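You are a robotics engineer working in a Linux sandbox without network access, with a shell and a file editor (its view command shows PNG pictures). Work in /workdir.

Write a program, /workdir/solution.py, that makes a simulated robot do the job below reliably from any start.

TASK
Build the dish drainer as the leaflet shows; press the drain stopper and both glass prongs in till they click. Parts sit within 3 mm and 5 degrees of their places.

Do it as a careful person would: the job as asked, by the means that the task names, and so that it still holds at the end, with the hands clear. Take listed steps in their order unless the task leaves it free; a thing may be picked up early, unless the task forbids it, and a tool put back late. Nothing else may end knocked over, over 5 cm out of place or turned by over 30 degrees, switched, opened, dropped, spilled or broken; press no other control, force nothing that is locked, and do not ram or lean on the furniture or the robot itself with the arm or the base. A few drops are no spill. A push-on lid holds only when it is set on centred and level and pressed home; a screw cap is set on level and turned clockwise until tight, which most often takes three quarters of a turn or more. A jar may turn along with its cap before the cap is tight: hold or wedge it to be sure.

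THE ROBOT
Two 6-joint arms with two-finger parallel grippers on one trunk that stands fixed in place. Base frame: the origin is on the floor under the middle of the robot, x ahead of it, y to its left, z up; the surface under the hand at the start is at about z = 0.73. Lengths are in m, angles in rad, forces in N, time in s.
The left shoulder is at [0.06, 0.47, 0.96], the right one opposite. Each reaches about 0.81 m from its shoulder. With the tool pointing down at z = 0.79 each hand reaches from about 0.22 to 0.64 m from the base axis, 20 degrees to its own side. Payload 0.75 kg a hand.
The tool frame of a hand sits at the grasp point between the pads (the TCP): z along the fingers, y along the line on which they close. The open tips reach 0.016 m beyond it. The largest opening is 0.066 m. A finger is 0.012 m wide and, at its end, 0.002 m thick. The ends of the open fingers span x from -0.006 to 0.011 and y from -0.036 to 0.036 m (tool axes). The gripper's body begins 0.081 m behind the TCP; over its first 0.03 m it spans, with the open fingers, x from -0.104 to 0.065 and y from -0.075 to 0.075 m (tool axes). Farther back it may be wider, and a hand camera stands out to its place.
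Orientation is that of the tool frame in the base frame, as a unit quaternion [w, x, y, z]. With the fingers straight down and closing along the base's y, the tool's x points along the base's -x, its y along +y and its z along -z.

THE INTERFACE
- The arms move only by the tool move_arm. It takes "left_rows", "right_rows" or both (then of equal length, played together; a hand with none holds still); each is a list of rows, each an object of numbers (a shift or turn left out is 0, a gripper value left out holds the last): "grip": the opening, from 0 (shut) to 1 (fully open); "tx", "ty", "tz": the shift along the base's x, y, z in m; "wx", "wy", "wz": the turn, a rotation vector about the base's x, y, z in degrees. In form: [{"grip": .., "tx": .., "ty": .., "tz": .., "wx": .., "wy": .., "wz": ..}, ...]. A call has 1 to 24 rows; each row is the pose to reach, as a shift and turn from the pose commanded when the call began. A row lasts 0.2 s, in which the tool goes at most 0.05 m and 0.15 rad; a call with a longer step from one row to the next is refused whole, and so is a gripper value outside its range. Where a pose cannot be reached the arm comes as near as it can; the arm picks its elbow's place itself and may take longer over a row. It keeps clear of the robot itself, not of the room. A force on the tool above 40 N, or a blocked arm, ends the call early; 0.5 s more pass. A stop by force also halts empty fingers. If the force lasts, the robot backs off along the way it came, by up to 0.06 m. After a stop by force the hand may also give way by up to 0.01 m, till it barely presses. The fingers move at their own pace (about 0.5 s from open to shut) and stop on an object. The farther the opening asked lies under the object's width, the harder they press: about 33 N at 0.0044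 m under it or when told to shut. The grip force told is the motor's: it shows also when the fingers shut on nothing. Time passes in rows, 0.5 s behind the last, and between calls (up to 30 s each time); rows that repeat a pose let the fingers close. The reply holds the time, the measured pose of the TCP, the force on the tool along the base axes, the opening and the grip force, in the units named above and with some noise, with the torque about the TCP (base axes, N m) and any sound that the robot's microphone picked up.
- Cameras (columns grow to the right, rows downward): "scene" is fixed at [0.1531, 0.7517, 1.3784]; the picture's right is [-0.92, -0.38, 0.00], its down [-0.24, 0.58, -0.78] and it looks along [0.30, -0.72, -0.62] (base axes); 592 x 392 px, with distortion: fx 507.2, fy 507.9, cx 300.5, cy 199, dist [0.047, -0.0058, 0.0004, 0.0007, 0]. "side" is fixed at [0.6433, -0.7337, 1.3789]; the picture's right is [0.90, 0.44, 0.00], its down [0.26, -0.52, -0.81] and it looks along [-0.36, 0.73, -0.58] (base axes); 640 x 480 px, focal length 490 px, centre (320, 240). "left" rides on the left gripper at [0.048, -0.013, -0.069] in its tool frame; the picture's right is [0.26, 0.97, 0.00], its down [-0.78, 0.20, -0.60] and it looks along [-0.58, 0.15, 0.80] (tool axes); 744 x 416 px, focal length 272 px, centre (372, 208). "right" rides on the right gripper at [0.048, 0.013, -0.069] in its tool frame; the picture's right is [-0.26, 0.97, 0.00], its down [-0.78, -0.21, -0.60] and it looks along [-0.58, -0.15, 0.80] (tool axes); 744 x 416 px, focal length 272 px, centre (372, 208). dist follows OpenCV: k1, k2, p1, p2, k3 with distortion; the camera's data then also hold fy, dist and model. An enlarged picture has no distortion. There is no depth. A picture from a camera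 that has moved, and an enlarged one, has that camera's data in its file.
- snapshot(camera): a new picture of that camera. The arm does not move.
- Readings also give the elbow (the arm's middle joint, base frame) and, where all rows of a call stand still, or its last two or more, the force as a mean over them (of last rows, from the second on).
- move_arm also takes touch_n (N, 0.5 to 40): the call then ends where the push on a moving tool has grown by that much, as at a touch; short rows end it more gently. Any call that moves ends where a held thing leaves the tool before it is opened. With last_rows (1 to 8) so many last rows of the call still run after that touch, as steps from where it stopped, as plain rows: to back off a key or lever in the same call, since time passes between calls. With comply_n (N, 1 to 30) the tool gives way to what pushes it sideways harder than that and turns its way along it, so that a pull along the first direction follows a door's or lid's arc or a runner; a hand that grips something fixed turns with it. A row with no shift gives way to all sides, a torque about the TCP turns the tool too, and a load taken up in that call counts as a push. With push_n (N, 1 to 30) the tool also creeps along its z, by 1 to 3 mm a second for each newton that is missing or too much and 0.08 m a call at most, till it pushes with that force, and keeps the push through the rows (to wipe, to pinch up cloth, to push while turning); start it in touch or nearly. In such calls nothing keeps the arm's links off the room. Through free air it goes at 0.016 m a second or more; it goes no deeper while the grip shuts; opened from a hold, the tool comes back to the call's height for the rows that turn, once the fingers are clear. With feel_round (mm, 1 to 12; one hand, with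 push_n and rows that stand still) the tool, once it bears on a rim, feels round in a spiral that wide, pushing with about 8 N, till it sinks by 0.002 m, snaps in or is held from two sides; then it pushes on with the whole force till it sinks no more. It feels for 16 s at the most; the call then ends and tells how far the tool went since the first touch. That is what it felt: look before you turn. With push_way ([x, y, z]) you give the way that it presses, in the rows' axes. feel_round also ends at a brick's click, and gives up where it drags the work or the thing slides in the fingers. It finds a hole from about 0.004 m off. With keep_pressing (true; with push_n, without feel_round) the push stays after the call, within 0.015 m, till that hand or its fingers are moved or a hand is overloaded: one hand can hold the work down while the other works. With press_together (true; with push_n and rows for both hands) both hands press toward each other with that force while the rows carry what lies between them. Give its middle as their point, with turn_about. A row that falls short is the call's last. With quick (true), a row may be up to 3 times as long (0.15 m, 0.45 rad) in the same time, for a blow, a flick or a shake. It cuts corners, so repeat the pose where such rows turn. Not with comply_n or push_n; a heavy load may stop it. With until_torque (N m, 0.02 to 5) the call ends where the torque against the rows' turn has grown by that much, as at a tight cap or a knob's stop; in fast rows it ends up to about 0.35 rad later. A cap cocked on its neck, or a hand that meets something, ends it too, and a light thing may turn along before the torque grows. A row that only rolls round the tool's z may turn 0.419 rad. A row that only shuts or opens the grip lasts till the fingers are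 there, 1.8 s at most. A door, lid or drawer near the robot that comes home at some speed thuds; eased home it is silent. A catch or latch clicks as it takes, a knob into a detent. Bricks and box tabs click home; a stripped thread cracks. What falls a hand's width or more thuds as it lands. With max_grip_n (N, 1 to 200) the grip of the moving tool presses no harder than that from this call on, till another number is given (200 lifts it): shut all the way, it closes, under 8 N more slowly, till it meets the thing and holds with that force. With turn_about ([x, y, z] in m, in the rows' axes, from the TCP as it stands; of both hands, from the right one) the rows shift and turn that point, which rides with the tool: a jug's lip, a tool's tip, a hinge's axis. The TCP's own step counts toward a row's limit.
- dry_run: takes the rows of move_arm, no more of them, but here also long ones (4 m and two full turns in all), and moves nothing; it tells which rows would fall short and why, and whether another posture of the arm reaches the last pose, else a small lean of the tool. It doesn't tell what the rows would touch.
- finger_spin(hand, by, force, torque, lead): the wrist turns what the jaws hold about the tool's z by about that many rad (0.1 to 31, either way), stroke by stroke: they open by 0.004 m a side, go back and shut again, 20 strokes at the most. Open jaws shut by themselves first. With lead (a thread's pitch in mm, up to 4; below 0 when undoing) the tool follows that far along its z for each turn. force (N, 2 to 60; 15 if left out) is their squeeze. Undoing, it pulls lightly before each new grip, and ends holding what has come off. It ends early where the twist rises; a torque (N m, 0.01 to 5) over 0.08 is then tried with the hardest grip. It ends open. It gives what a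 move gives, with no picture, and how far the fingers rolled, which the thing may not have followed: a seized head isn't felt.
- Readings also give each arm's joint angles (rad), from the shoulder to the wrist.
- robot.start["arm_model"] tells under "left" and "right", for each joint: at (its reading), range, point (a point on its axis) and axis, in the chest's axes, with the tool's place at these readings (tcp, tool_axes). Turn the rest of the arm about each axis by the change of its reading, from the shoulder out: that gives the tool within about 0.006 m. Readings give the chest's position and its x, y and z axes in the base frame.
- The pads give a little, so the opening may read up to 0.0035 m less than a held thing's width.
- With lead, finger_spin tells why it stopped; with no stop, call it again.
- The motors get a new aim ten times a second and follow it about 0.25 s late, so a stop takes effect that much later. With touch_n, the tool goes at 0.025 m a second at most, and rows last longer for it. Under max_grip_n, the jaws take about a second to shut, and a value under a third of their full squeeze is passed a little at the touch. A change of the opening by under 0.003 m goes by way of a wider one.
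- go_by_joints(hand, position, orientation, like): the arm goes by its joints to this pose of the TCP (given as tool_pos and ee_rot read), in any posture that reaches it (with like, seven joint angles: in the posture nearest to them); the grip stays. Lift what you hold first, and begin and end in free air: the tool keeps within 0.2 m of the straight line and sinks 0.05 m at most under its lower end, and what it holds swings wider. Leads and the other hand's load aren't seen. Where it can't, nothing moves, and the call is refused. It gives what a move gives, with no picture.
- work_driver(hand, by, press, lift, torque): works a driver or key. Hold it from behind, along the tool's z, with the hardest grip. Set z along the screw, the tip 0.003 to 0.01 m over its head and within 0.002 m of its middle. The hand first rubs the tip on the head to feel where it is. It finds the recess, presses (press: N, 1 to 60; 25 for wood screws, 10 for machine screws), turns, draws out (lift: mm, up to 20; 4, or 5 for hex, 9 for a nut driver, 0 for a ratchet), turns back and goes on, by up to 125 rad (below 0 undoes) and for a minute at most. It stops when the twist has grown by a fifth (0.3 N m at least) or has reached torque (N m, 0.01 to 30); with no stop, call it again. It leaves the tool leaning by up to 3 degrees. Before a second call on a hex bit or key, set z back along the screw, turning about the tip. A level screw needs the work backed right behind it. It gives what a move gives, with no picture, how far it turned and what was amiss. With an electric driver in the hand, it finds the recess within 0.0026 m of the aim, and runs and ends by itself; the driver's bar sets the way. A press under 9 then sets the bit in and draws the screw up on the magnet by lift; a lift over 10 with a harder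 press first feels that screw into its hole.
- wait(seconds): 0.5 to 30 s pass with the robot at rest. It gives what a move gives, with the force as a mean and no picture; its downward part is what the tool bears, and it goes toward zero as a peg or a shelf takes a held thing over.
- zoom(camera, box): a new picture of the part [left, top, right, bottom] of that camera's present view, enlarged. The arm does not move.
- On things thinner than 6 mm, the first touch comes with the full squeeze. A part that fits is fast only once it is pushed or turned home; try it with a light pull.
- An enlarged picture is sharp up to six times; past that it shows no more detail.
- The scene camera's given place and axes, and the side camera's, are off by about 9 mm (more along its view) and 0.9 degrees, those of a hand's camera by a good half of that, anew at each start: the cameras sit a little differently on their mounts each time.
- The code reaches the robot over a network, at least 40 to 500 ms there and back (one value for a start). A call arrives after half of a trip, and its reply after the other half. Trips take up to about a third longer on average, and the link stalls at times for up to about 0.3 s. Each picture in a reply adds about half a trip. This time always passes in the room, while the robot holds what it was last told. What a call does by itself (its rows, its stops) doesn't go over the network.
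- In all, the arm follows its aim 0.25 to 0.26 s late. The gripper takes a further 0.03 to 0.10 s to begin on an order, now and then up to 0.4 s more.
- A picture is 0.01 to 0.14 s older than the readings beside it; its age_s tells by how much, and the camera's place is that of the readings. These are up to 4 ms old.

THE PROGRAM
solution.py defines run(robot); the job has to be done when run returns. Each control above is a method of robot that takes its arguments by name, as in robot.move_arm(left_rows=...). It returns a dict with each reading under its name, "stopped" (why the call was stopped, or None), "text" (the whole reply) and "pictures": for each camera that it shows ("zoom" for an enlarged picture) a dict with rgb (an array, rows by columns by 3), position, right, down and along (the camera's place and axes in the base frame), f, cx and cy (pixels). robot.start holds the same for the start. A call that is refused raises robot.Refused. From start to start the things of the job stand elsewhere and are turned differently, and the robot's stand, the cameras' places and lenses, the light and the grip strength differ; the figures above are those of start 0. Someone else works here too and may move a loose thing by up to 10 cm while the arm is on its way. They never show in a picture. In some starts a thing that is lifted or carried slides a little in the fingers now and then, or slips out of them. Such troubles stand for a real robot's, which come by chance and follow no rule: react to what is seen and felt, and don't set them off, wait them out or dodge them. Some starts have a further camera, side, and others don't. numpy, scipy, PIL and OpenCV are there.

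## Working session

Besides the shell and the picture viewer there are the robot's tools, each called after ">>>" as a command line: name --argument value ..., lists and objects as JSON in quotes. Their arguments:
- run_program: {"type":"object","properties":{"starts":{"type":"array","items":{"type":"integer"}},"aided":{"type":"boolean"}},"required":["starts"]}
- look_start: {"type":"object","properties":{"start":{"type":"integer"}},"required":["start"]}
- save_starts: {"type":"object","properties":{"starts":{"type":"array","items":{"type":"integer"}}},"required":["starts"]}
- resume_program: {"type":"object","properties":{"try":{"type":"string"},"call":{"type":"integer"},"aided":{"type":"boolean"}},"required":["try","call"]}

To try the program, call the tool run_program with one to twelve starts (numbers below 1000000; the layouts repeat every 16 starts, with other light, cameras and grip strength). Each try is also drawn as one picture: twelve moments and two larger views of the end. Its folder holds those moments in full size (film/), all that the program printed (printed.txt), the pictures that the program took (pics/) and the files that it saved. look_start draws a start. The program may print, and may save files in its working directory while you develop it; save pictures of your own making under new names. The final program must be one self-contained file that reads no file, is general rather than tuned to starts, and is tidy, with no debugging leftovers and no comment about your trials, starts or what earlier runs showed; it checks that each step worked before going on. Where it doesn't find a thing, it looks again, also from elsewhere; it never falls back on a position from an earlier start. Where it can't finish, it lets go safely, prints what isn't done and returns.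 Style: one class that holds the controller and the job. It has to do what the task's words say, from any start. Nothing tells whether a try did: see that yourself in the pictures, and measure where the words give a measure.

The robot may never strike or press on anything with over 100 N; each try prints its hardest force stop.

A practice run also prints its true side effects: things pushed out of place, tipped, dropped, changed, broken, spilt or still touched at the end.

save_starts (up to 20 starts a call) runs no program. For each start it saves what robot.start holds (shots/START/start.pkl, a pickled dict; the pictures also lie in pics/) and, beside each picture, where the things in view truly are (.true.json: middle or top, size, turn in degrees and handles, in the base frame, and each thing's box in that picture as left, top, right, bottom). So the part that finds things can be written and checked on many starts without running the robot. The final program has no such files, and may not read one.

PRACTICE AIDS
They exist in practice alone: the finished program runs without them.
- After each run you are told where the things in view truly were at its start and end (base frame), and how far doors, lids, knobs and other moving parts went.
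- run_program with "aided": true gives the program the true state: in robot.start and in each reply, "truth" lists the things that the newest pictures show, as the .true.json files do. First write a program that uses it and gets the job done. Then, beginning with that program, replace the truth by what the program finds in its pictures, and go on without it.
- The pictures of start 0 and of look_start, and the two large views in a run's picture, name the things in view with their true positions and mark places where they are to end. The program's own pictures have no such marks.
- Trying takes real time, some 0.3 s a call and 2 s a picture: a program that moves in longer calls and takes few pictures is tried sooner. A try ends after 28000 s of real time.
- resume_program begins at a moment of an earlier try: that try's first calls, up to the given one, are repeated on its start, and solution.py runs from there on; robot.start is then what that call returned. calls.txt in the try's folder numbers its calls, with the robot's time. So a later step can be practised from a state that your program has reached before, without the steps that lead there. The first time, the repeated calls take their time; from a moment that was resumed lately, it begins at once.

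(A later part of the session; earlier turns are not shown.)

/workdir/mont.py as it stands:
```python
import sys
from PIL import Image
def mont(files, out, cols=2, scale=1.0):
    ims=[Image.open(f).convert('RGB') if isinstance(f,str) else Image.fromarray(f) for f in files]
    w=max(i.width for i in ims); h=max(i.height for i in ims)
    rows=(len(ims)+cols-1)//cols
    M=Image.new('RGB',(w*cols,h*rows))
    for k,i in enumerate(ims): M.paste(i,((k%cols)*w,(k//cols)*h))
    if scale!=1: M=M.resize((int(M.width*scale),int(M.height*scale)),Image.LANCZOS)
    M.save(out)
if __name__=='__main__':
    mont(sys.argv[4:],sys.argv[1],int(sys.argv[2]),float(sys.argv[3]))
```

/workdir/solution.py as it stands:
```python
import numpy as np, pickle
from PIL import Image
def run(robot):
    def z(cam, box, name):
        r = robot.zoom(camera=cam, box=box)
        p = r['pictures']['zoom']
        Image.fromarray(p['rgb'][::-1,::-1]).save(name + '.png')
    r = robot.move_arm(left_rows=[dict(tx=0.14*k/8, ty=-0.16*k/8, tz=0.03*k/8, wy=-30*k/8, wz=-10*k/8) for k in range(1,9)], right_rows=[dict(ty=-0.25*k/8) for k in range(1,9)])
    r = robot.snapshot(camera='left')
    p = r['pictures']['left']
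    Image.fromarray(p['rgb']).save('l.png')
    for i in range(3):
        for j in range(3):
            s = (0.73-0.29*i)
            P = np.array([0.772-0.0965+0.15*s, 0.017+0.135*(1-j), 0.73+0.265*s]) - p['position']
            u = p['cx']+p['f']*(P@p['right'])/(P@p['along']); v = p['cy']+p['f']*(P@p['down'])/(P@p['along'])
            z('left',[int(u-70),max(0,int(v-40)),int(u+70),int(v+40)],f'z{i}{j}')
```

View /workdir/tmp/a.png

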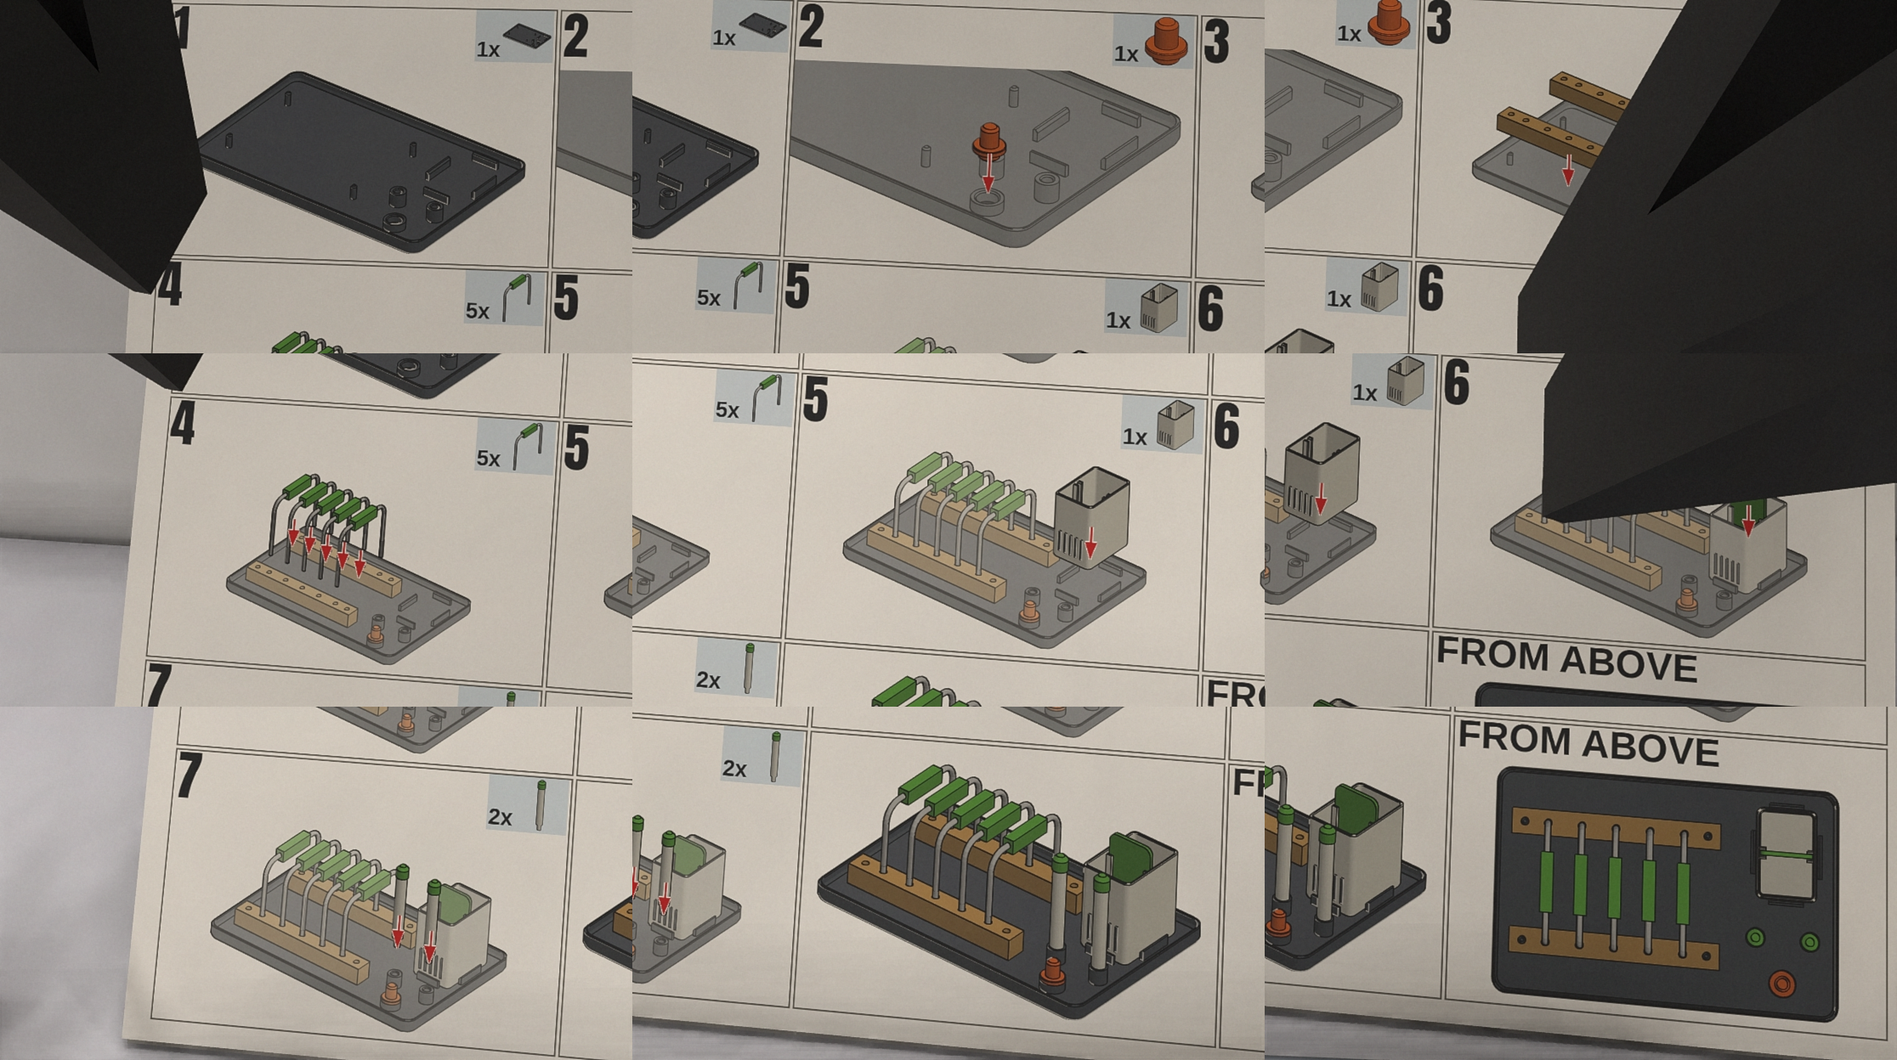

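```bash
cd /workdir; mkdir -p dev; cat > dev/kin.py <<'EOF'
import numpy as np, pickle, time
import cv2
from scipy.spatial.transform import Rotation as Rot

def rotv(v): return cv2.Rodrigues(np.asarray(v, float))[0]
def logR(R): return Rot.from_matrix(R).as_rotvec()
def mkT(R=None, p=None):
    T = np.eye(4)
    if R is not None: T[:3, :3] = R
    if p is not None: T[:3, 3] = p
    return T
def inv(T): return mkT(T[:3, :3].T, -T[:3, :3].T @ T[:3, 3])
def quatR(q): return Rot.from_quat([q[1], q[2], q[3], q[0]]).as_matrix()
DOWN = np.diag([-1., 1, -1])
def toolR(yaw=0, tilt=0):
    "yaw: heading of the camera's view, deg; tilt>0 leans the fingers along the heading"
    return rotv([0, 0, np.radians(yaw)]) @ rotv([0, -np.radians(tilt), 0]) @ DOWN
class Kin:
    def __init__(s, m, chest):
        k = [0, 1, 3, 4, 5, 6]
        s.q0 = np.array(m['at'])[k]; s.rng = np.array(m['range'])[k]
        s.pt = np.array(m['point'])[k] + chest; a = np.array(m['axis'])[k]; s.ax = a / np.linalg.norm(a, axis=1)[:, None]
        U, _, V = np.linalg.svd(np.array(m['tool_axes']).T)
        s.T0 = mkT(U @ V, np.array(m['tcp']) + chest)
    def fk(s, q, jac=False):
        T = np.eye(4); A = []; P = []
        for j in range(6):
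            A.append(T[:3, :3] @ s.ax[j]); P.append(T[:3, :3] @ s.pt[j] + T[:3, 3])
            R = rotv(s.ax[j] * (q[j] - s.q0[j])); T = T @ mkT(R, s.pt[j] - R @ s.pt[j])
        T = T @ s.T0
        if not jac: return T
        A = np.array(A); P = np.array(P)
        return T, np.vstack([np.cross(A, T[:3, 3] - P).T, A.T]), P
    def ik(s, T, q):
        q = np.array(q, float)
        for _ in range(60):
            F, J, _p = s.fk(q, True)
            e = np.r_[T[:3, 3] - F[:3, 3], logR(T[:3, :3] @ F[:3, :3].T)]
            if np.abs(e).max() < 1e-7: break
            d = np.linalg.solve(J.T @ J + 1e-5 * np.eye(6), J.T @ e)
            q += d * min(1, 0.3 / np.abs(d).max())
        return q
class Dev:
    def __init__(s, robot):
        s.r = robot; s.log = [('start', {}, robot.start)]; s.last = robot.start
        s.kin = {h: Kin(robot.start['arm_model'][h], np.array(robot.start['chest position'])) for h in ('left', 'right')}
        s.cmd = {h: s.pose(h) for h in s.kin}
    def call(s, name, **k):
        r = getattr(s.r, name)(**k)
        if 'left_tool_pos' in r: s.last = r
        s.log.append((name, dict(k), r)); return r
    def q(s, h): return np.array(s.last[h + '_joint angles'])[[0, 1, 3, 4, 5, 6]]
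    def pose(s, h): return mkT(quatR(s.last[h + '_ee_rot']), s.last[h + '_tool_pos'])
    def go(s, h, T, grip=None, step=0.04, hold=0, **k):
        while True:
            C = s.cmd[h]; d = T[:3, 3] - C[:3, 3]; w = logR(T[:3, :3] @ C[:3, :3].T)
            n = max(1, int(np.ceil(max(np.linalg.norm(d) / step, np.linalg.norm(w) / 0.13)))); m = min(n, 24 - hold)
            rows = [dict(zip(('tx', 'ty', 'tz', 'wx', 'wy', 'wz'), map(float, np.r_[d, np.degrees(w)] * i / n))) for i in range(1, m + 1)]
            rows += [dict(rows[-1]) for _ in range(hold)]
            if grip is not None:
                for r in rows: r['grip'] = grip
            r = s.call('move_arm', **{h + '_rows': rows}, **k)
            s.cmd[h] = mkT(rotv(w * m / n) @ C[:3, :3], C[:3, 3] + d * m / n)
            s.log[-1][1].update(hand=h, cmd=s.cmd[h].copy())
            if r['stopped']:
                print('stopped', r['stopped']); s.cmd[h] = s.pose(h)
            if m == n or r['stopped']: return r
    def snap(s, cam, tag=''):
        r = s.call('snapshot', camera=cam); s.log[-1][1].update(tag=tag, last={k: v for k, v in s.last.items() if k != 'pictures'}); return r['pictures'][cam]
    def zoom(s, cam, box, tag=''):
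        r = s.call('zoom', camera=cam, box=[int(b) for b in box]); s.log[-1][1].update(tag=tag, last={k: v for k, v in s.last.items() if k != 'pictures'}); return r['pictures']['zoom']
    def zoom_at(s, cam, P, half, tag=''):
        p = s.r.start['pictures'][cam]; D = np.array(P) - p['position']; z = D @ p['along']
        u = p['cx'] + p['f'] * (D @ p['right']) / z; v = p['cy'] + p['f'] * (D @ p['down']) / z; w = half * p['f'] / z
        H, W = p['rgb'].shape[:2]
        return s.zoom(cam, [max(0, u - w), max(0, v - w), min(W, u + w), min(H, v + w)], tag)
    def save(s): pickle.dump(s.log, open('log.pkl', 'wb'))
EOF
cat > dev/e1.py <<'EOF'
def run(robot):
    import os
    print(os.getcwd(), os.path.exists('/workdir/dev/kin.py'), os.cpu_count())
    d = Dev(robot)
    t0 = time.time()
    try:
        d.go('left', mkT(toolR(0, 0), [0.35, 0.35, 1.0]))
        h = 'right'; K = d.kin[h]
        d.go(h, mkT(toolR(0, 0), [0.42, -0.08, 0.88]))
        qc = K.ik(d.cmd[h], d.q(h))
        for j in range(6):
            amp = [0.004, 0.004, 0.006, 0.015, 0.01, 0.015][j]
            for a in [1,2,3,4,5,6,5,4,3,2,1,0,-1,-2,-3,-4,-5,-6,6,-6,0]:
                q = qc.copy(); q[j] += a * amp
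                d.go(h, K.fk(q)); d.log[-1][1].update(j=j, qc=q)
        print('calls', len(d.log), time.time() - t0)
        d.call('wait', seconds=5)
        d.snap(h)
        d.zoom_at('side', [0.42, -0.08, 0.96], 0.15)
        d.zoom_at('scene', [0.42, -0.08, 0.96], 0.15)
        print(time.time() - t0)
    finally:
        d.save()
EOF
cat dev/kin.py dev/e1.py > solution.py; python3 - <<'EOF'
import sys; sys.path.insert(0,'dev')
from kin import *
for s in (0,1,3):
  st=pickle.load(open(f'shots/{s}/start.pkl','rb'))
  for h in ('left','right'):
    K=Kin(st['arm_model'][h],np.array(st['chest position']))
    T,J,P=K.fk(np.zeros(6),True)
    np.set_printoptions(precision=4,suppress=True,linewidth=200)
    print(h,T[:3].ravel(),P[2:].ravel()); 
    if s==0: print(J[3:].T.ravel()); print(K.T0[:3,:3].ravel(), quatR(st[h+'_ee_rot']).ravel())
EOF
```

```text
left [ 1.      0.0007 -0.0009  0.1195 -0.0007  1.      0.      0.47    0.0009 -0.      1.      1.7596] [0.1196 0.47   1.2599 0.1196 0.47   1.4598 0.1195 0.47   1.5599 0.1195 0.47   1.6646]
[ 0.      0.     -1.     -0.0001  1.      0.     -0.0001  1.     -0.     -0.      0.0001 -1.     -0.0001  1.      0.      0.0001 -0.     -1.    ]
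[-1.      0.0005 -0.0088  0.0004  0.9999  0.0112  0.0089  0.0112 -0.9999] [-1.      0.     -0.008  -0.      1.      0.01    0.008   0.01   -0.9999]
right [ 1.     -0.0009 -0.0009  0.1194  0.0009  1.      0.     -0.47    0.0009 -0.      1.      1.7596] [ 0.1195 -0.47    1.2599  0.1195 -0.47    1.4599  0.1196 -0.47    1.5599  0.1196 -0.47    1.6646]
[ 0.      0.      1.     -0.0001  1.      0.     -0.0001  1.      0.     -0.0001 -0.      1.     -0.0001  1.      0.     -0.0001  0.      1.    ]
[-1.     -0.0018 -0.0048 -0.0018  1.     -0.0086  0.0048 -0.0086 -1.    ] [-1.    -0.002 -0.006 -0.002  1.    -0.008  0.006 -0.008 -1.   ]
left [ 1.      0.0008 -0.0008  0.1195 -0.0008  1.     -0.      0.4699  0.0008  0.      1.      1.7598] [0.1195 0.4699 1.26   0.1195 0.4699 1.4601 0.1196 0.4699 1.5601 0.1195 0.4699 1.6648]
right [ 1.     -0.0009 -0.0009  0.1194  0.0009  1.     -0.0001 -0.4702  0.0009  0.0001  1.      1.7598] [ 0.1196 -0.4701  1.26    0.1196 -0.4701  1.4599  0.1195 -0.4701  1.56    0.1195 -0.4701  1.6648]
left [ 1.      0.0009 -0.0008  0.1195 -0.0009  1.      0.      0.4699  0.0008 -0.      1.      1.7598] [0.1196 0.4699 1.2601 0.1195 0.4699 1.46   0.1195 0.47   1.5601 0.1195 0.4699 1.6648]
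right [ 1.     -0.0008 -0.0008  0.1195  0.0008  1.     -0.     -0.4701  0.0008  0.      1.      1.7598] [ 0.1196 -0.4701  1.2601  0.1195 -0.4701  1.4601  0.1196 -0.4701  1.5601  0.1196 -0.4701  1.6648]
```

>>> run_program --starts '[15]'

```text
start 15: the program ran to its end; ended at 120 s after 132 calls; force stops 0; side effects: none; picture: runs/005_start15/film.png
truly, at the start (base frame, m): drainer base middle [0.452, 0.084, 0.742], turned -92.0 degrees; drainer rail middle [0.224, 0.268, 0.741], turned 86.0 degrees; drainer rail middle [0.213, -0.151, 0.741], turned 89.0 degrees; plate hoop middle [0.335, 0.473, 0.789], turned -77.0 degrees; plate hoop middle [0.343, 0.436, 0.789], turned -77.0 degrees; plate hoop middle [0.352, 0.398, 0.789], turned -77.0 degrees; plate hoop middle [0.36, 0.361, 0.789], turned -77.0 degrees; plate hoop middle [0.368, 0.324, 0.789], turned -77.0 degrees; cutlery cup middle [0.3, -0.148, 0.775], turned -62.0 degrees; cup divider middle [0.436, -0.257, 0.792], turned -57.0 degrees; glass prong middle [0.542, -0.173, 0.793], turned 86.0 degrees; glass prong middle [0.538, -0.225, 0.793], turned 86.0 degrees; drain stopper middle [0.409, -0.18, 0.743], turned 121.0 degrees; hoop holder middle [0.352, 0.398, 0.752], turned -77.0 degrees; divider rack middle [0.436, -0.257, 0.75], turned -57.0 degrees; prong holder middle [0.54, -0.199, 0.74], turned -94.0 degrees
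truly, at the end (base frame, m): drainer base middle [0.452, 0.084, 0.742], turned -92.0 degrees; drainer rail middle [0.224, 0.268, 0.741], turned 86.0 degrees; drainer rail middle [0.213, -0.151, 0.741], turned 89.0 degrees; plate hoop middle [0.335, 0.473, 0.789], turned -77.0 degrees; plate hoop middle [0.343, 0.436, 0.789], turned -77.0 degrees; plate hoop middle [0.352, 0.398, 0.789], turned -77.0 degrees; plate hoop middle [0.36, 0.361, 0.789], turned -77.0 degrees; plate hoop middle [0.368, 0.324, 0.789], turned -77.0 degrees; cutlery cup middle [0.3, -0.148, 0.775], turned -62.0 degrees; cup divider middle [0.436, -0.257, 0.792], turned -57.0 degrees; glass prong middle [0.542, -0.173, 0.793], turned 86.0 degrees; glass prong middle [0.538, -0.225, 0.793], turned 86.0 degrees; drain stopper middle [0.409, -0.18, 0.743], turned 121.0 degrees; prong holder middle [0.54, -0.199, 0.74], turned -94.0 degrees; divider rack middle [0.436, -0.257, 0.75], turned -57.0 degrees; hoop holder middle [0.352, 0.398, 0.752], turned -77.0 degrees
/workdir/runs/005_start15 True 2
calls 129 118.36241316795349
126.15581631660461
```

```bash
cd /workdir; python3 - <<'EOF'
import sys,glob; sys.path.insert(0,'dev')
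from kin import *
np.set_printoptions(precision=1,suppress=True,linewidth=200)
L=pickle.load(open(sorted(glob.glob('runs/*/log.pkl'))[-1],'rb'))
st=L[0][2]; h='right'
K=Kin(st['arm_model'][h],np.array(st['chest position']))
last=-1
for n,k,r in L:
    if 'j' in k:
        q=np.array(r[h+'_joint angles'])[[0,1,3,4,5,6]]
        T,J,P=K.fk(q,True)
        tau=J.T@np.r_[r[h+'_force'],r[h+'_moment']]
        j=k['j']
        if j!=last: print('\nJOINT',j, 'fk err', 1e3*(T[:3,3]-r[h+'_tool_pos']), 'all',1e3*(k['qc']-q)); q0=k['qc'][j]; last=j
        print('%.0f:%.1f(%.2f)'%(1e3*(k['qc'][j]-q0),1e3*(k['qc']-q)[j],tau[j]),end=' ')
print(L[-5][2]['text'][-600:], L[-4][2]['text'][-600:])
EOF
```

```text
JOINT 0 fk err [-0.2  0.3  0.3] all [  0.4  25.2 -27.1  -1.4   8.1   0.4]
0:0.4(-0.03) 4:4.4(-0.56) 8:4.4(0.08) 12:3.4(0.03) 16:2.4(-0.63) 20:3.4(-0.59) 16:-0.6(0.04) 12:-1.6(-0.12) 8:-3.6(0.05) 4:-2.6(0.14) 0:-1.6(0.15) -4:-0.6(0.14) -8:-0.6(0.03) -12:0.4(0.54) -16:-1.6(0.20) -20:-2.6(0.20) -24:-0.6(-0.16) -28:-3.6(0.14) 20:1.4(0.08) -28:-3.6(0.21) -4:3.4(-0.20) 
JOINT 1 fk err [ 0.  -0.1 -0.4] all [  3.4  20.2 -24.1   0.6  14.1   2.4]
0:20.2(-1.60) 4:22.2(0.98) 8:26.2(-1.24) 12:23.2(0.74) 16:24.2(0.46) 20:26.2(-1.69) 16:19.2(1.96) 12:15.2(-0.24) 8:11.2(0.83) 4:7.2(-0.89) 0:3.2(1.05) -4:-0.8(3.01) -8:-4.8(1.06) -12:-8.8(0.93) -16:-11.8(-0.72) -20:-15.8(1.78) -24:-19.8(1.38) -28:-23.8(3.89) 20:26.2(-3.05) -28:-21.8(2.05) -4:4.2(3.54) 
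JOINT 2 fk err [ 0.7 -0.1  0.4] all [  1.4   4.2 -18.1  -2.4  14.1   0.4]
0:-18.1(-3.53) 6:-17.1(1.24) 12:-16.1(-4.04) 18:-14.1(-3.09) 24:-13.1(-2.94) 30:-19.1(-3.56) 24:-25.1(3.45) 18:-26.1(0.81) 12:-23.1(4.22) 6:-21.1(2.85) 0:-25.1(-0.43) -6:-29.1(0.36) -12:-23.1(4.07) -18:-26.1(1.03) -24:-25.1(2.54) -30:-24.1(1.23) -36:-30.1(2.94) -42:-20.1(1.46) 30:-23.1(-3.45) -42:-32.1(2.82) -6:-20.1(-3.61) 
JOINT 3 fk err [-0.2  0.8  0.6] all [ -0.6   6.2 -19.1  -0.4   8.1  -1.6]
0:-0.4(-0.12) 15:-0.4(0.03) 30:-1.4(-0.03) 45:-2.4(-0.06) 60:-3.4(0.02) 75:-2.4(0.10) 60:-6.4(0.28) 45:-7.4(-0.03) 30:-6.4(0.12) 15:-7.4(-0.14) 0:-8.4(0.26) -15:-6.4(0.21) -30:-7.4(0.34) -45:-8.4(0.04) -60:-7.4(-0.01) -75:-8.4(0.03) -90:-9.4(0.27) -105:-5.4(0.13) 75:4.6(-0.14) -105:-9.4(0.14) -15:2.6(-0.17) 
JOINT 4 fk err [-0.2  0.2  0.5] all [ -0.6   6.2 -15.1  -1.4  15.1   0.4]
0:15.1(-2.11) 10:9.1(0.70) 20:9.1(1.85) 30:19.1(-2.08) 40:13.1(-0.51) 50:12.1(-0.08) 40:8.1(-1.97) 30:3.1(-0.16) 20:-1.9(2.94) 10:0.1(1.85) 0:1.1(0.11) -10:0.1(2.23) -20:0.1(2.64) -30:-2.9(1.60) -40:-3.9(2.73) -50:3.1(-0.70) -60:5.1(-1.19) -70:-2.9(3.23) 50:19.1(-2.37) -70:2.1(-0.34) -10:14.1(1.17) 
JOINT 5 fk err [ 0.3 -0.1  0.4] all [  1.4   6.2 -12.1  -1.4   5.1   5.4]
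0:5.4(-0.05) 15:6.4(-0.03) 30:3.4(-0.05) 45:4.4(-0.04) 60:5.4(-0.06) 75:6.4(-0.07) 60:-4.6(0.04) 45:-5.6(0.05) 30:-4.6(0.01) 15:-2.6(0.03) 0:-3.6(0.08) -15:-2.6(-0.01) -30:3.4(0.02) -45:-3.6(0.01) -60:-2.6(0.07) -75:0.4(-0.04) -90:-0.6(0.08) -105:1.4(0.00) 75:8.4(-0.01) -105:-2.6(0.02) -15:4.4(-0.00) width: 0.066
left_grip_force: 0.0
left_joint angles: [0.393, -0.124, 0.0, 1.913, 0.003, 1.356, 0.391]
left_elbow: [0.0798, 0.4621, 1.2649]
right_tool_pos: [0.4192, -0.0826, 0.8783]
right_ee_rot: [-0.001, -0.002, 1.0, -0.002]
right_force: [-7.5, -8.9, -2.6]
right_moment: [0.35, -0.16, 0.0]
right_grip_width: 0.066
right_grip_force: 0.0
right_joint angles: [0.824, 0.698, 0.0, 1.121, 0.0, 1.328, 0.82]
right_elbow: [0.222, -0.295, 1.152]
right joints allow a turn about the tool's z of: [2.094, -3.84]
chest position: [0.0001, 0.0, 0.96]
chest axes: [[1.0, 0.0, 0.0], [0.0, 1.0, 0.0], [0.0, 0.0, 1.0]]  0.0, -0.03]
left_grip_width: 0.066
left_grip_force: 0.0
left_joint angles: [0.393, -0.126, 0.0, 1.913, 0.003, 1.356, 0.389]
left_elbow: [0.0798, 0.4621, 1.2649]
right_tool_pos: [0.4193, -0.0819, 0.8791]
right_ee_rot: [-0.001, -0.002, 1.0, -0.002]
right_force: [-3.9, -4.7, -0.9]
right_mean force: [-5.24, -6.24, -1.85]
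right_moment: [0.23, -0.12, -0.02]
right_grip_width: 0.066
right_grip_force: 0.1
right_joint angles: [0.824, 0.698, 0.0, 1.119, 0.0, 1.33, 0.82]
right_elbow: [0.222, -0.295, 1.152]
chest position: [0.0001, 0.0, 0.96]
chest axes: [[1.0, 0.0, 0.0], [0.0, 1.0, 0.0], [0.0, 0.0, 1.0]]
```

```bash
cd /workdir; python3 - <<'EOF'
import sys,glob; sys.path.insert(0,'dev')
from kin import *
from mont import mont
np.set_printoptions(precision=1,suppress=True,linewidth=200)
L=pickle.load(open(sorted(glob.glob('runs/*/log.pkl'))[-1],'rb'))
st=L[0][2]; h='right'
K=Kin(st['arm_model'][h],np.array(st['chest position']))
for n,k,r in L:
    if k.get('j') in (1,2):
        q=np.array(r[h+'_joint angles'])[[0,1,3,4,5,6]]
        print(k['j'],r['time_s'],np.round(1e3*q[[1,2,4]]).astype(int),np.round(1e3*(k['qc']-q)[[1,2,4]]).astype(int),1e3*(k['cmd'][:3,3]-r[h+'_tool_pos']),np.round(r[h+'_force']).astype(int))
mont([list(r['pictures'].values())[0]['rgb'] for n,k,r in L[-3:]],'tmp/a.png',2)
EOF
```

```text
1 21.7 [ 686 1131 1319] [ 20 -24  14] [ 0.1  2.8 -4. ] [3 3 3]
1 22.6 [ 688 1129 1325] [ 22 -22   8] [ 0.9  2.9 -5.5] [-10 -10   0]
1 23.4 [ 688 1129 1325] [ 26 -22   8] [ 0.6  2.6 -7.6] [-3 -4  4]
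1 24.2 [ 695 1129 1323] [ 23 -22  10] [ 1.1  2.1 -5.9] [-10 -12   1]
1 25.1 [ 698 1129 1323] [ 24 -22  10] [ 1.   2.3 -6. ] [ -9 -11   2]
1 26.0 [ 700 1129 1323] [ 26 -22  10] [ 0.5  2.1 -7.3] [-1 -2  4]
1 26.9 [ 703 1129 1323] [ 19 -22  10] [ 0.8  2.4 -3.8] [-13 -15  -1]
1 27.7 [ 703 1129 1323] [ 15 -22  10] [ 1.2  2.7 -1.7] [-4 -4  1]
1 28.5 [ 703 1129 1323] [ 11 -22  10] [1.5 3.  0.4] [-5 -6 -1]
1 29.4 [ 703 1127 1325] [  7 -20   8] [1.6 3.  2.2] [4 4 1]
1 30.2 [ 703 1127 1325] [  3 -20   8] [1.8 3.2 4.3] [-2 -4 -2]
1 31.1 [ 703 1126 1328] [ -1 -19   5] [2.4 3.5 6. ] [-7 -7 -5]
1 31.9 [ 703 1124 1328] [ -5 -17   5] [2.6 3.4 7.6] [-1  0 -2]
1 32.9 [ 703 1124 1326] [ -9 -17   7] [2.3 3.7 9.6] [ 4  3 -2]
1 33.8 [ 702 1127 1321] [-12 -20  12] [ 2.3  3.5 12.2] [14 15 -1]
1 34.6 [ 702 1127 1321] [-16 -20  12] [ 2.5  3.6 14.1] [ 3  4 -5]
1 35.5 [ 702 1127 1323] [-20 -20  10] [ 2.9  4.  15.9] [ 9  9 -5]
1 36.4 [ 702 1121 1330] [-24 -14   3] [ 2.9  3.8 16.6] [ 0 -1 -8]
1 37.2 [ 700 1131 1319] [ 26 -24  14] [ 1.   1.5 -6.6] [3 2 6]
1 38.1 [ 700 1133 1319] [-22 -26  14] [ 4.1  4.2 18.7] [ 6  6 -5]
1 38.9 [ 698 1131 1321] [  4 -24  12] [2.9 2.6 5.3] [-9 -8 -6]
2 39.8 [ 698 1131 1319] [  4 -18  14] [1.7 1.4 3.5] [8 8 2]
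2 40.6 [ 698 1136 1323] [  4 -17  10] [1.6 1.5 2.8] [-3 -3 -2]
2 41.5 [ 698 1141 1321] [  4 -16  12] [1.7 1.5 2.8] [ 8 10  2]
2 42.4 [ 698 1145 1321] [  4 -14  12] [0.9 0.8 1.6] [7 6 2]
2 43.2 [ 698 1150 1321] [  4 -13  12] [0.6 0.7 1.4] [5 6 2]
2 44.0 [ 698 1162 1319] [  4 -19  14] [1.6 2.  3.1] [8 9 2]
2 44.9 [ 698 1162 1319] [  4 -25  14] [2.7 3.2 4.9] [-8 -7 -3]
2 45.8 [ 698 1157 1321] [  4 -26  12] [3.2 3.5 5.1] [-1  0 -1]
2 46.6 [ 698 1148 1325] [  4 -23   8] [2.9 3.1 4.5] [ -9 -10  -3]
2 47.5 [ 698 1140 1325] [  4 -21   8] [2.9 2.8 3.8] [-5 -6 -3]
2 48.4 [ 698 1138 1323] [  4 -25  10] [3.3 3.3 4.9] [2 2 0]
2 49.2 [ 698 1136 1319] [  4 -29  14] [3.6 3.9 6.3] [ 1 -1  0]
2 50.1 [ 698 1124 1325] [  4 -23   8] [2.7 3.1 4.4] [-8 -9 -4]
2 50.9 [ 698 1121 1326] [  4 -26   7] [3.9 3.9 5.3] [ 0  0 -2]
2 51.9 [ 698 1114 1326] [  4 -25   7] [3.6 3.7 5.2] [-5 -4 -1]
2 52.8 [ 698 1107 1326] [  4 -24   7] [3.2 3.1 4.7] [-2 -1 -2]
2 53.6 [ 698 1107 1326] [  4 -30   7] [4.3 4.1 6.4] [-6 -5 -2]
2 54.6 [ 698 1091 1326] [  4 -20   7] [2.7 2.9 4. ] [-3 -2 -2]
2 55.5 [ 696 1166 1318] [  6 -23  15] [2.  2.3 3.8] [8 9 2]
2 56.5 [ 698 1103 1321] [  4 -32  12] [4.1 4.2 7. ] [-5 -5 -3]
2 57.3 [ 696 1127 1321] [  6 -20  12] [2.2 1.7 3.2] [8 9 1]
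```

View /workdir/tmp/a.png

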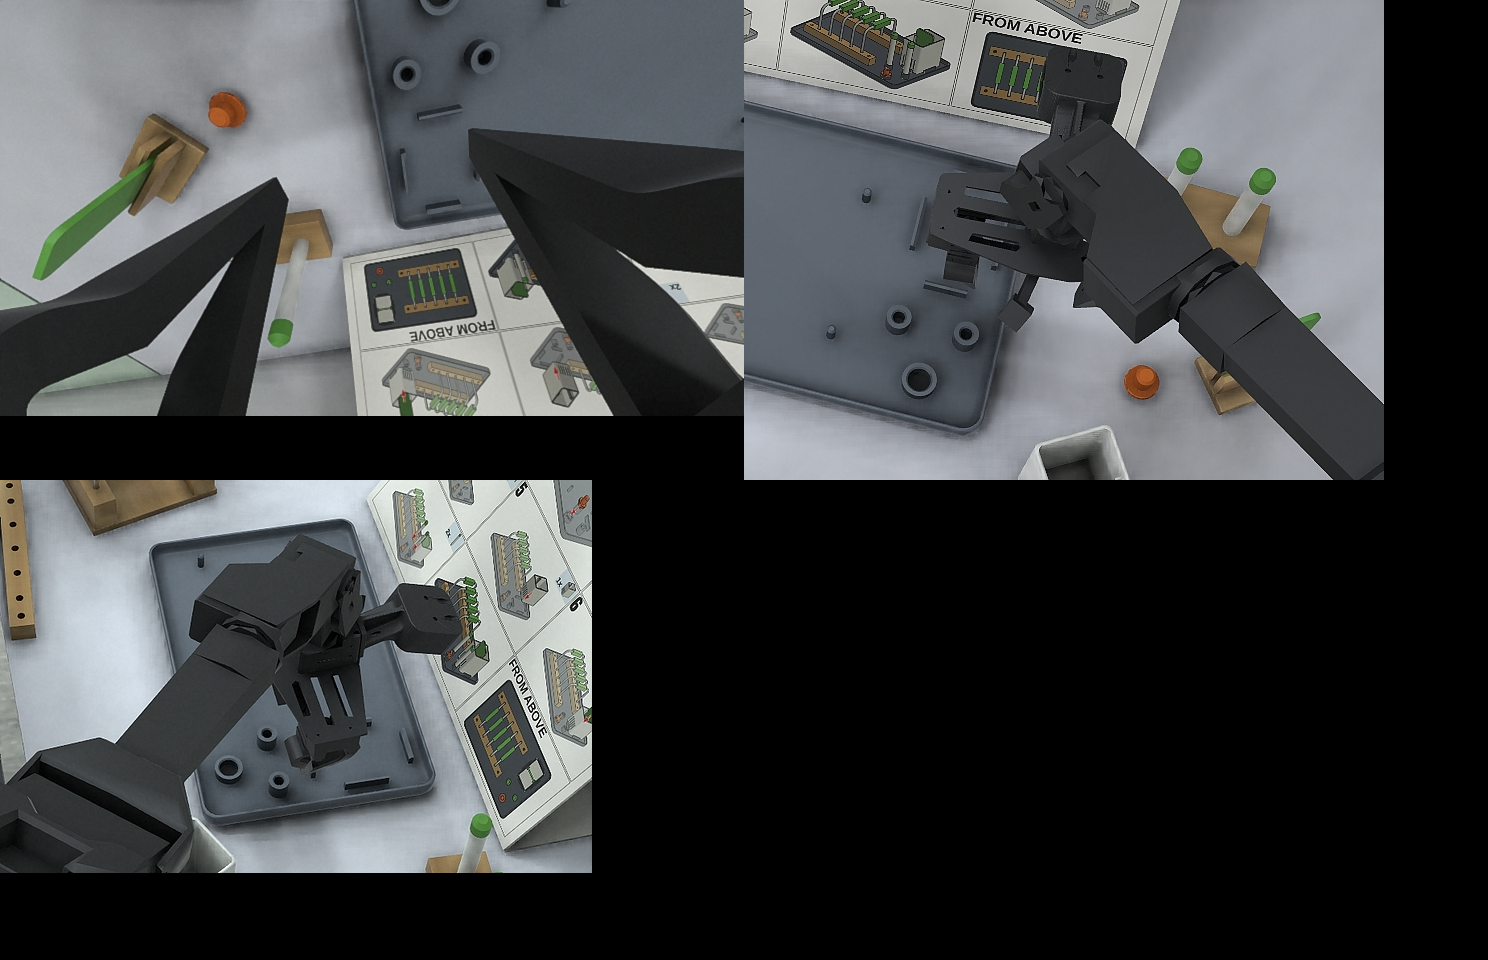

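```bash
cd /workdir; cat >> dev/kin.py <<'EOF'
def camT(p): 
    U, _, V = np.linalg.svd(np.array([p['right'], p['down'], p['along']]).T)
    return mkT(U @ V, p['position'])
def truth(r, name): return [t for t in r['truth'] if t['name'] == name]
EOF
cat > dev/e2.py <<'EOF'
def run(robot):
    d = Dev(robot); st = robot.start
    t0 = time.time(); print('t0', t0)
    def view(h, P, yaw, tilt, dist, half, tag, snap=True):
        R = toolR(yaw, tilt); P = np.array(P)
        T = mkT(R, P - R @ np.array([0.048 - 0.3 * (dist + 0.069), 0, dist]))
        d.go(h, T, step=0.048)
        if snap: d.snap(h, tag)
        p = st['pictures'][h]
        C = d.pose(h) @ inv(mkT(quatR(st[h + '_ee_rot']), st[h + '_tool_pos'])) @ camT(p)
        D = (inv(C) @ np.r_[P, 1])[:3]; u = 372 + 272 * D[0] / D[2]; v = 208 + 272 * D[1] / D[2]; w = 272 * half / D[2] + 15
        if half: d.zoom(h, [u - w, max(0, v - w), u + w, max(2 * w, v + w)], tag)
    try:
        c = lambda n, i=0: np.array(truth(st, n)[i]['centre'])
        B = c('drainer base')
        view('left', B + [0, 0.05, 0], -30, 0, 0.2, 0, 'base')
        view('left', c('plate hoop', 4), -60, 25, 0.2, 0.08, 'hoop')
        view('left', c('plate hoop', 2), 0, 0, 0.17, 0, 'hoop')
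        view('left', c('drainer rail', 0), 0, 0, 0.2, 0.06, 'rail')
        d.go('left', mkT(toolR(0, 0), [0.3, 0.38, 1.0]))
        view('right', B + [0, -0.04, 0], 10, 0, 0.25, 0.12, 'base')
        view('right', B + [-0.05, -0.1, 0], 60, 20, 0.2, 0.04, 'base')
        view('right', c('cutlery cup'), 0, -10, 0.17, 0.055, 'cup')
        view('right', c('drain stopper'), 0, 0, 0.17, 0.01, 'stopper')
        view('right', c('glass prong'), 30, 30, 0.17, 0.06, 'prong')
        for cam in ('scene', 'side'):
            for n, hf in (('drain stopper', .04), ('cutlery cup', .07), ('cup divider', .07), ('glass prong', .08), ('plate hoop', .08)):
                d.zoom_at(cam, c(n), hf, n)
        print(time.time() - t0)
        h = 'right'; R = toolR(0, 0); P = B + [0, -0.158, 0]
        d.go(h, mkT(R, [P[0], P[1], 0.92]), grip=0.6)
        d.go(h, mkT(R, [P[0], P[1], 0.79])); d.snap(h, 'base')
        r = d.go(h, mkT(R, [P[0], P[1], 0.75]), step=0.01); d.snap(h, 'base'); print(r[h + '_tool_pos'], r[h + '_force'])
        r = d.go(h, d.cmd[h], grip=0, hold=2); print(r[h + '_tool_pos'], r[h + '_force'], r[h + '_grip_width'])
        d.snap(h, 'base')
        r = d.go(h, mkT(R, [P[0] - 0.075, P[1], 0.752]), step=0.01); print(r[h + '_tool_pos'], r[h + '_force'], r[h + '_grip_width'])
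        d.go(h, d.cmd[h], grip=0.5, hold=1)
        d.go(h, mkT(R, [P[0] - 0.075, P[1], 0.95]))
        print(time.time() - t0)
    finally:
        d.save()
EOF
cat dev/kin.py dev/e2.py > solution.py
```

```text
(no output)
```

>>> run_program --starts '[15,31]' --aided true

```text
start 15: the program ran to its end; ended at 37 s after 46 calls; force stops 0; side effects: none; picture: runs/006_start15/film.png
truly, at the start (base frame, m): drainer base middle [0.452, 0.084, 0.742], turned -92.0 degrees; drainer rail middle [0.224, 0.268, 0.741], turned 86.0 degrees; drainer rail middle [0.213, -0.151, 0.741], turned 89.0 degrees; plate hoop middle [0.335, 0.473, 0.789], turned -77.0 degrees; plate hoop middle [0.343, 0.436, 0.789], turned -77.0 degrees; plate hoop middle [0.352, 0.398, 0.789], turned -77.0 degrees; plate hoop middle [0.36, 0.361, 0.789], turned -77.0 degrees; plate hoop middle [0.368, 0.324, 0.789], turned -77.0 degrees; cutlery cup middle [0.3, -0.148, 0.775], turned -62.0 degrees; cup divider middle [0.436, -0.257, 0.792], turned -57.0 degrees; glass prong middle [0.542, -0.173, 0.793], turned 86.0 degrees; glass prong middle [0.538, -0.225, 0.793], turned 86.0 degrees; drain stopper middle [0.409, -0.18, 0.743], turned 121.0 degrees; hoop holder middle [0.352, 0.398, 0.752], turned -77.0 degrees; divider rack middle [0.436, -0.257, 0.75], turned -57.0 degrees; prong holder middle [0.54, -0.199, 0.74], turned -94.0 degrees
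truly, at the end (base frame, m): drainer base middle [0.452, 0.084, 0.742], turned -92.0 degrees; drainer rail middle [0.224, 0.268, 0.741], turned 86.0 degrees; drainer rail middle [0.208, -0.152, 0.741], turned 87.0 degrees; plate hoop middle [0.335, 0.473, 0.789], turned -77.0 degrees; plate hoop middle [0.343, 0.436, 0.789], turned -77.0 degrees; plate hoop middle [0.352, 0.398, 0.789], turned -77.0 degrees; plate hoop middle [0.36, 0.361, 0.789], turned -77.0 degrees; plate hoop middle [0.368, 0.324, 0.789], turned -77.0 degrees; cutlery cup middle [0.27, -0.169, 0.775], turned -62.0 degrees; cup divider middle [0.436, -0.257, 0.792], turned -57.0 degrees; glass prong middle [0.542, -0.173, 0.793], turned 86.0 degrees; glass prong middle [0.538, -0.225, 0.793], turned 86.0 degrees; drain stopper middle [0.409, -0.18, 0.743], turned 121.0 degrees; divider rack middle [0.436, -0.257, 0.75], turned -57.0 degrees; hoop holder middle [0.352, 0.398, 0.752], turned -77.0 degrees; prong holder middle [0.54, -0.199, 0.74], turned -94.0 degrees
t0 1797985878.572308
47.139546632766724
[0.4249, -0.1231, 0.7581] [-0.5, -0.8, 5.4]
[0.4249, -0.1233, 0.7569] [-0.3, -1.4, 4.6] 0.0
[0.3499, -0.1292, 0.7462] [12.4, 11.6, -6.2] 0.0
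64.65741395950317

start 31: the program ran to its end; ended at 54 s after 46 calls; force stops 0; side effects: dd rail1 on the floor; picture: runs/006_start31/film.png
truly, at the start (base frame, m): drainer base middle [0.452, 0.084, 0.742], turned -92.0 degrees; drainer rail middle [0.224, 0.268, 0.741], turned 86.0 degrees; drainer rail middle [0.213, -0.151, 0.741], turned 89.0 degrees; plate hoop middle [0.335, 0.473, 0.789], turned -77.0 degrees; plate hoop middle [0.343, 0.436, 0.789], turned -77.0 degrees; plate hoop middle [0.352, 0.398, 0.789], turned -77.0 degrees; plate hoop middle [0.36, 0.361, 0.789], turned -77.0 degrees; plate hoop middle [0.368, 0.324, 0.789], turned -77.0 degrees; cutlery cup middle [0.3, -0.148, 0.775], turned -62.0 degrees; cup divider middle [0.436, -0.257, 0.792], turned -57.0 degrees; glass prong middle [0.542, -0.173, 0.793], turned 86.0 degrees; glass prong middle [0.538, -0.225, 0.793], turned 86.0 degrees; drain stopper middle [0.409, -0.18, 0.743], turned 121.0 degrees; hoop holder middle [0.352, 0.398, 0.752], turned -77.0 degrees; divider rack middle [0.436, -0.257, 0.75], turned -57.0 degrees; prong holder middle [0.54, -0.199, 0.74], turned -94.0 degrees
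truly, at the end (base frame, m): drainer base middle [0.452, 0.084, 0.742], turned -92.0 degrees; drainer rail middle [0.224, 0.268, 0.741], turned 86.0 degrees; drainer rail middle [0.217, -0.255, 0.012], turned -172.0 degrees; plate hoop middle [0.335, 0.473, 0.789], turned -77.0 degrees; plate hoop middle [0.343, 0.436, 0.789], turned -77.0 degrees; plate hoop middle [0.352, 0.398, 0.789], turned -77.0 degrees; plate hoop middle [0.36, 0.361, 0.789], turned -77.0 degrees; plate hoop middle [0.368, 0.324, 0.789], turned -77.0 degrees; cutlery cup middle [0.246, -0.165, 0.775], turned -63.0 degrees; cup divider middle [0.436, -0.257, 0.792], turned -57.0 degrees; glass prong middle [0.542, -0.173, 0.793], turned 86.0 degrees; glass prong middle [0.538, -0.225, 0.793], turned 86.0 degrees; drain stopper middle [0.409, -0.18, 0.743], turned 121.0 degrees; hoop holder middle [0.352, 0.398, 0.752], turned -77.0 degrees; divider rack middle [0.436, -0.257, 0.75], turned -57.0 degrees; prong holder middle [0.54, -0.199, 0.74], turned -94.0 degrees
t0 1797985877.6713946
59.504608154296875
[0.4012, -0.1149, 0.7738] [2.2, 0.9, 5.2]
[0.4001, -0.1149, 0.7719] [3.1, 3.4, 3.4] 0.0
[0.3232, -0.1206, 0.7583] [9.5, 12.3, -7.2] 0.0
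79.3201231956482
```

```bash
cd /workdir; python3 - <<'EOF'
import sys,glob; sys.path.insert(0,'dev')
from kin import *
from mont import mont
L=pickle.load(open(sorted(glob.glob('runs/*/log.pkl'))[-2],'rb'))
Z=[(i,k['tag'],r['pictures']['zoom']['rgb']) for i,(n,k,r) in enumerate(L) if n=='zoom']
print([z[:2] for z in Z])
mont([z[2] for z in Z[:7]],'tmp/a.png',2)
EOF
```

```text
[(5, 'hoop'), (10, 'rail'), (14, 'base'), (17, 'base'), (20, 'cup'), (23, 'stopper'), (26, 'prong'), (27, 'drain stopper'), (28, 'cutlery cup'), (29, 'cup divider'), (30, 'glass prong'), (31, 'plate hoop'), (32, 'drain stopper'), (33, 'cutlery cup'), (34, 'cup divider'), (35, 'glass prong'), (36, 'plate hoop')]
```

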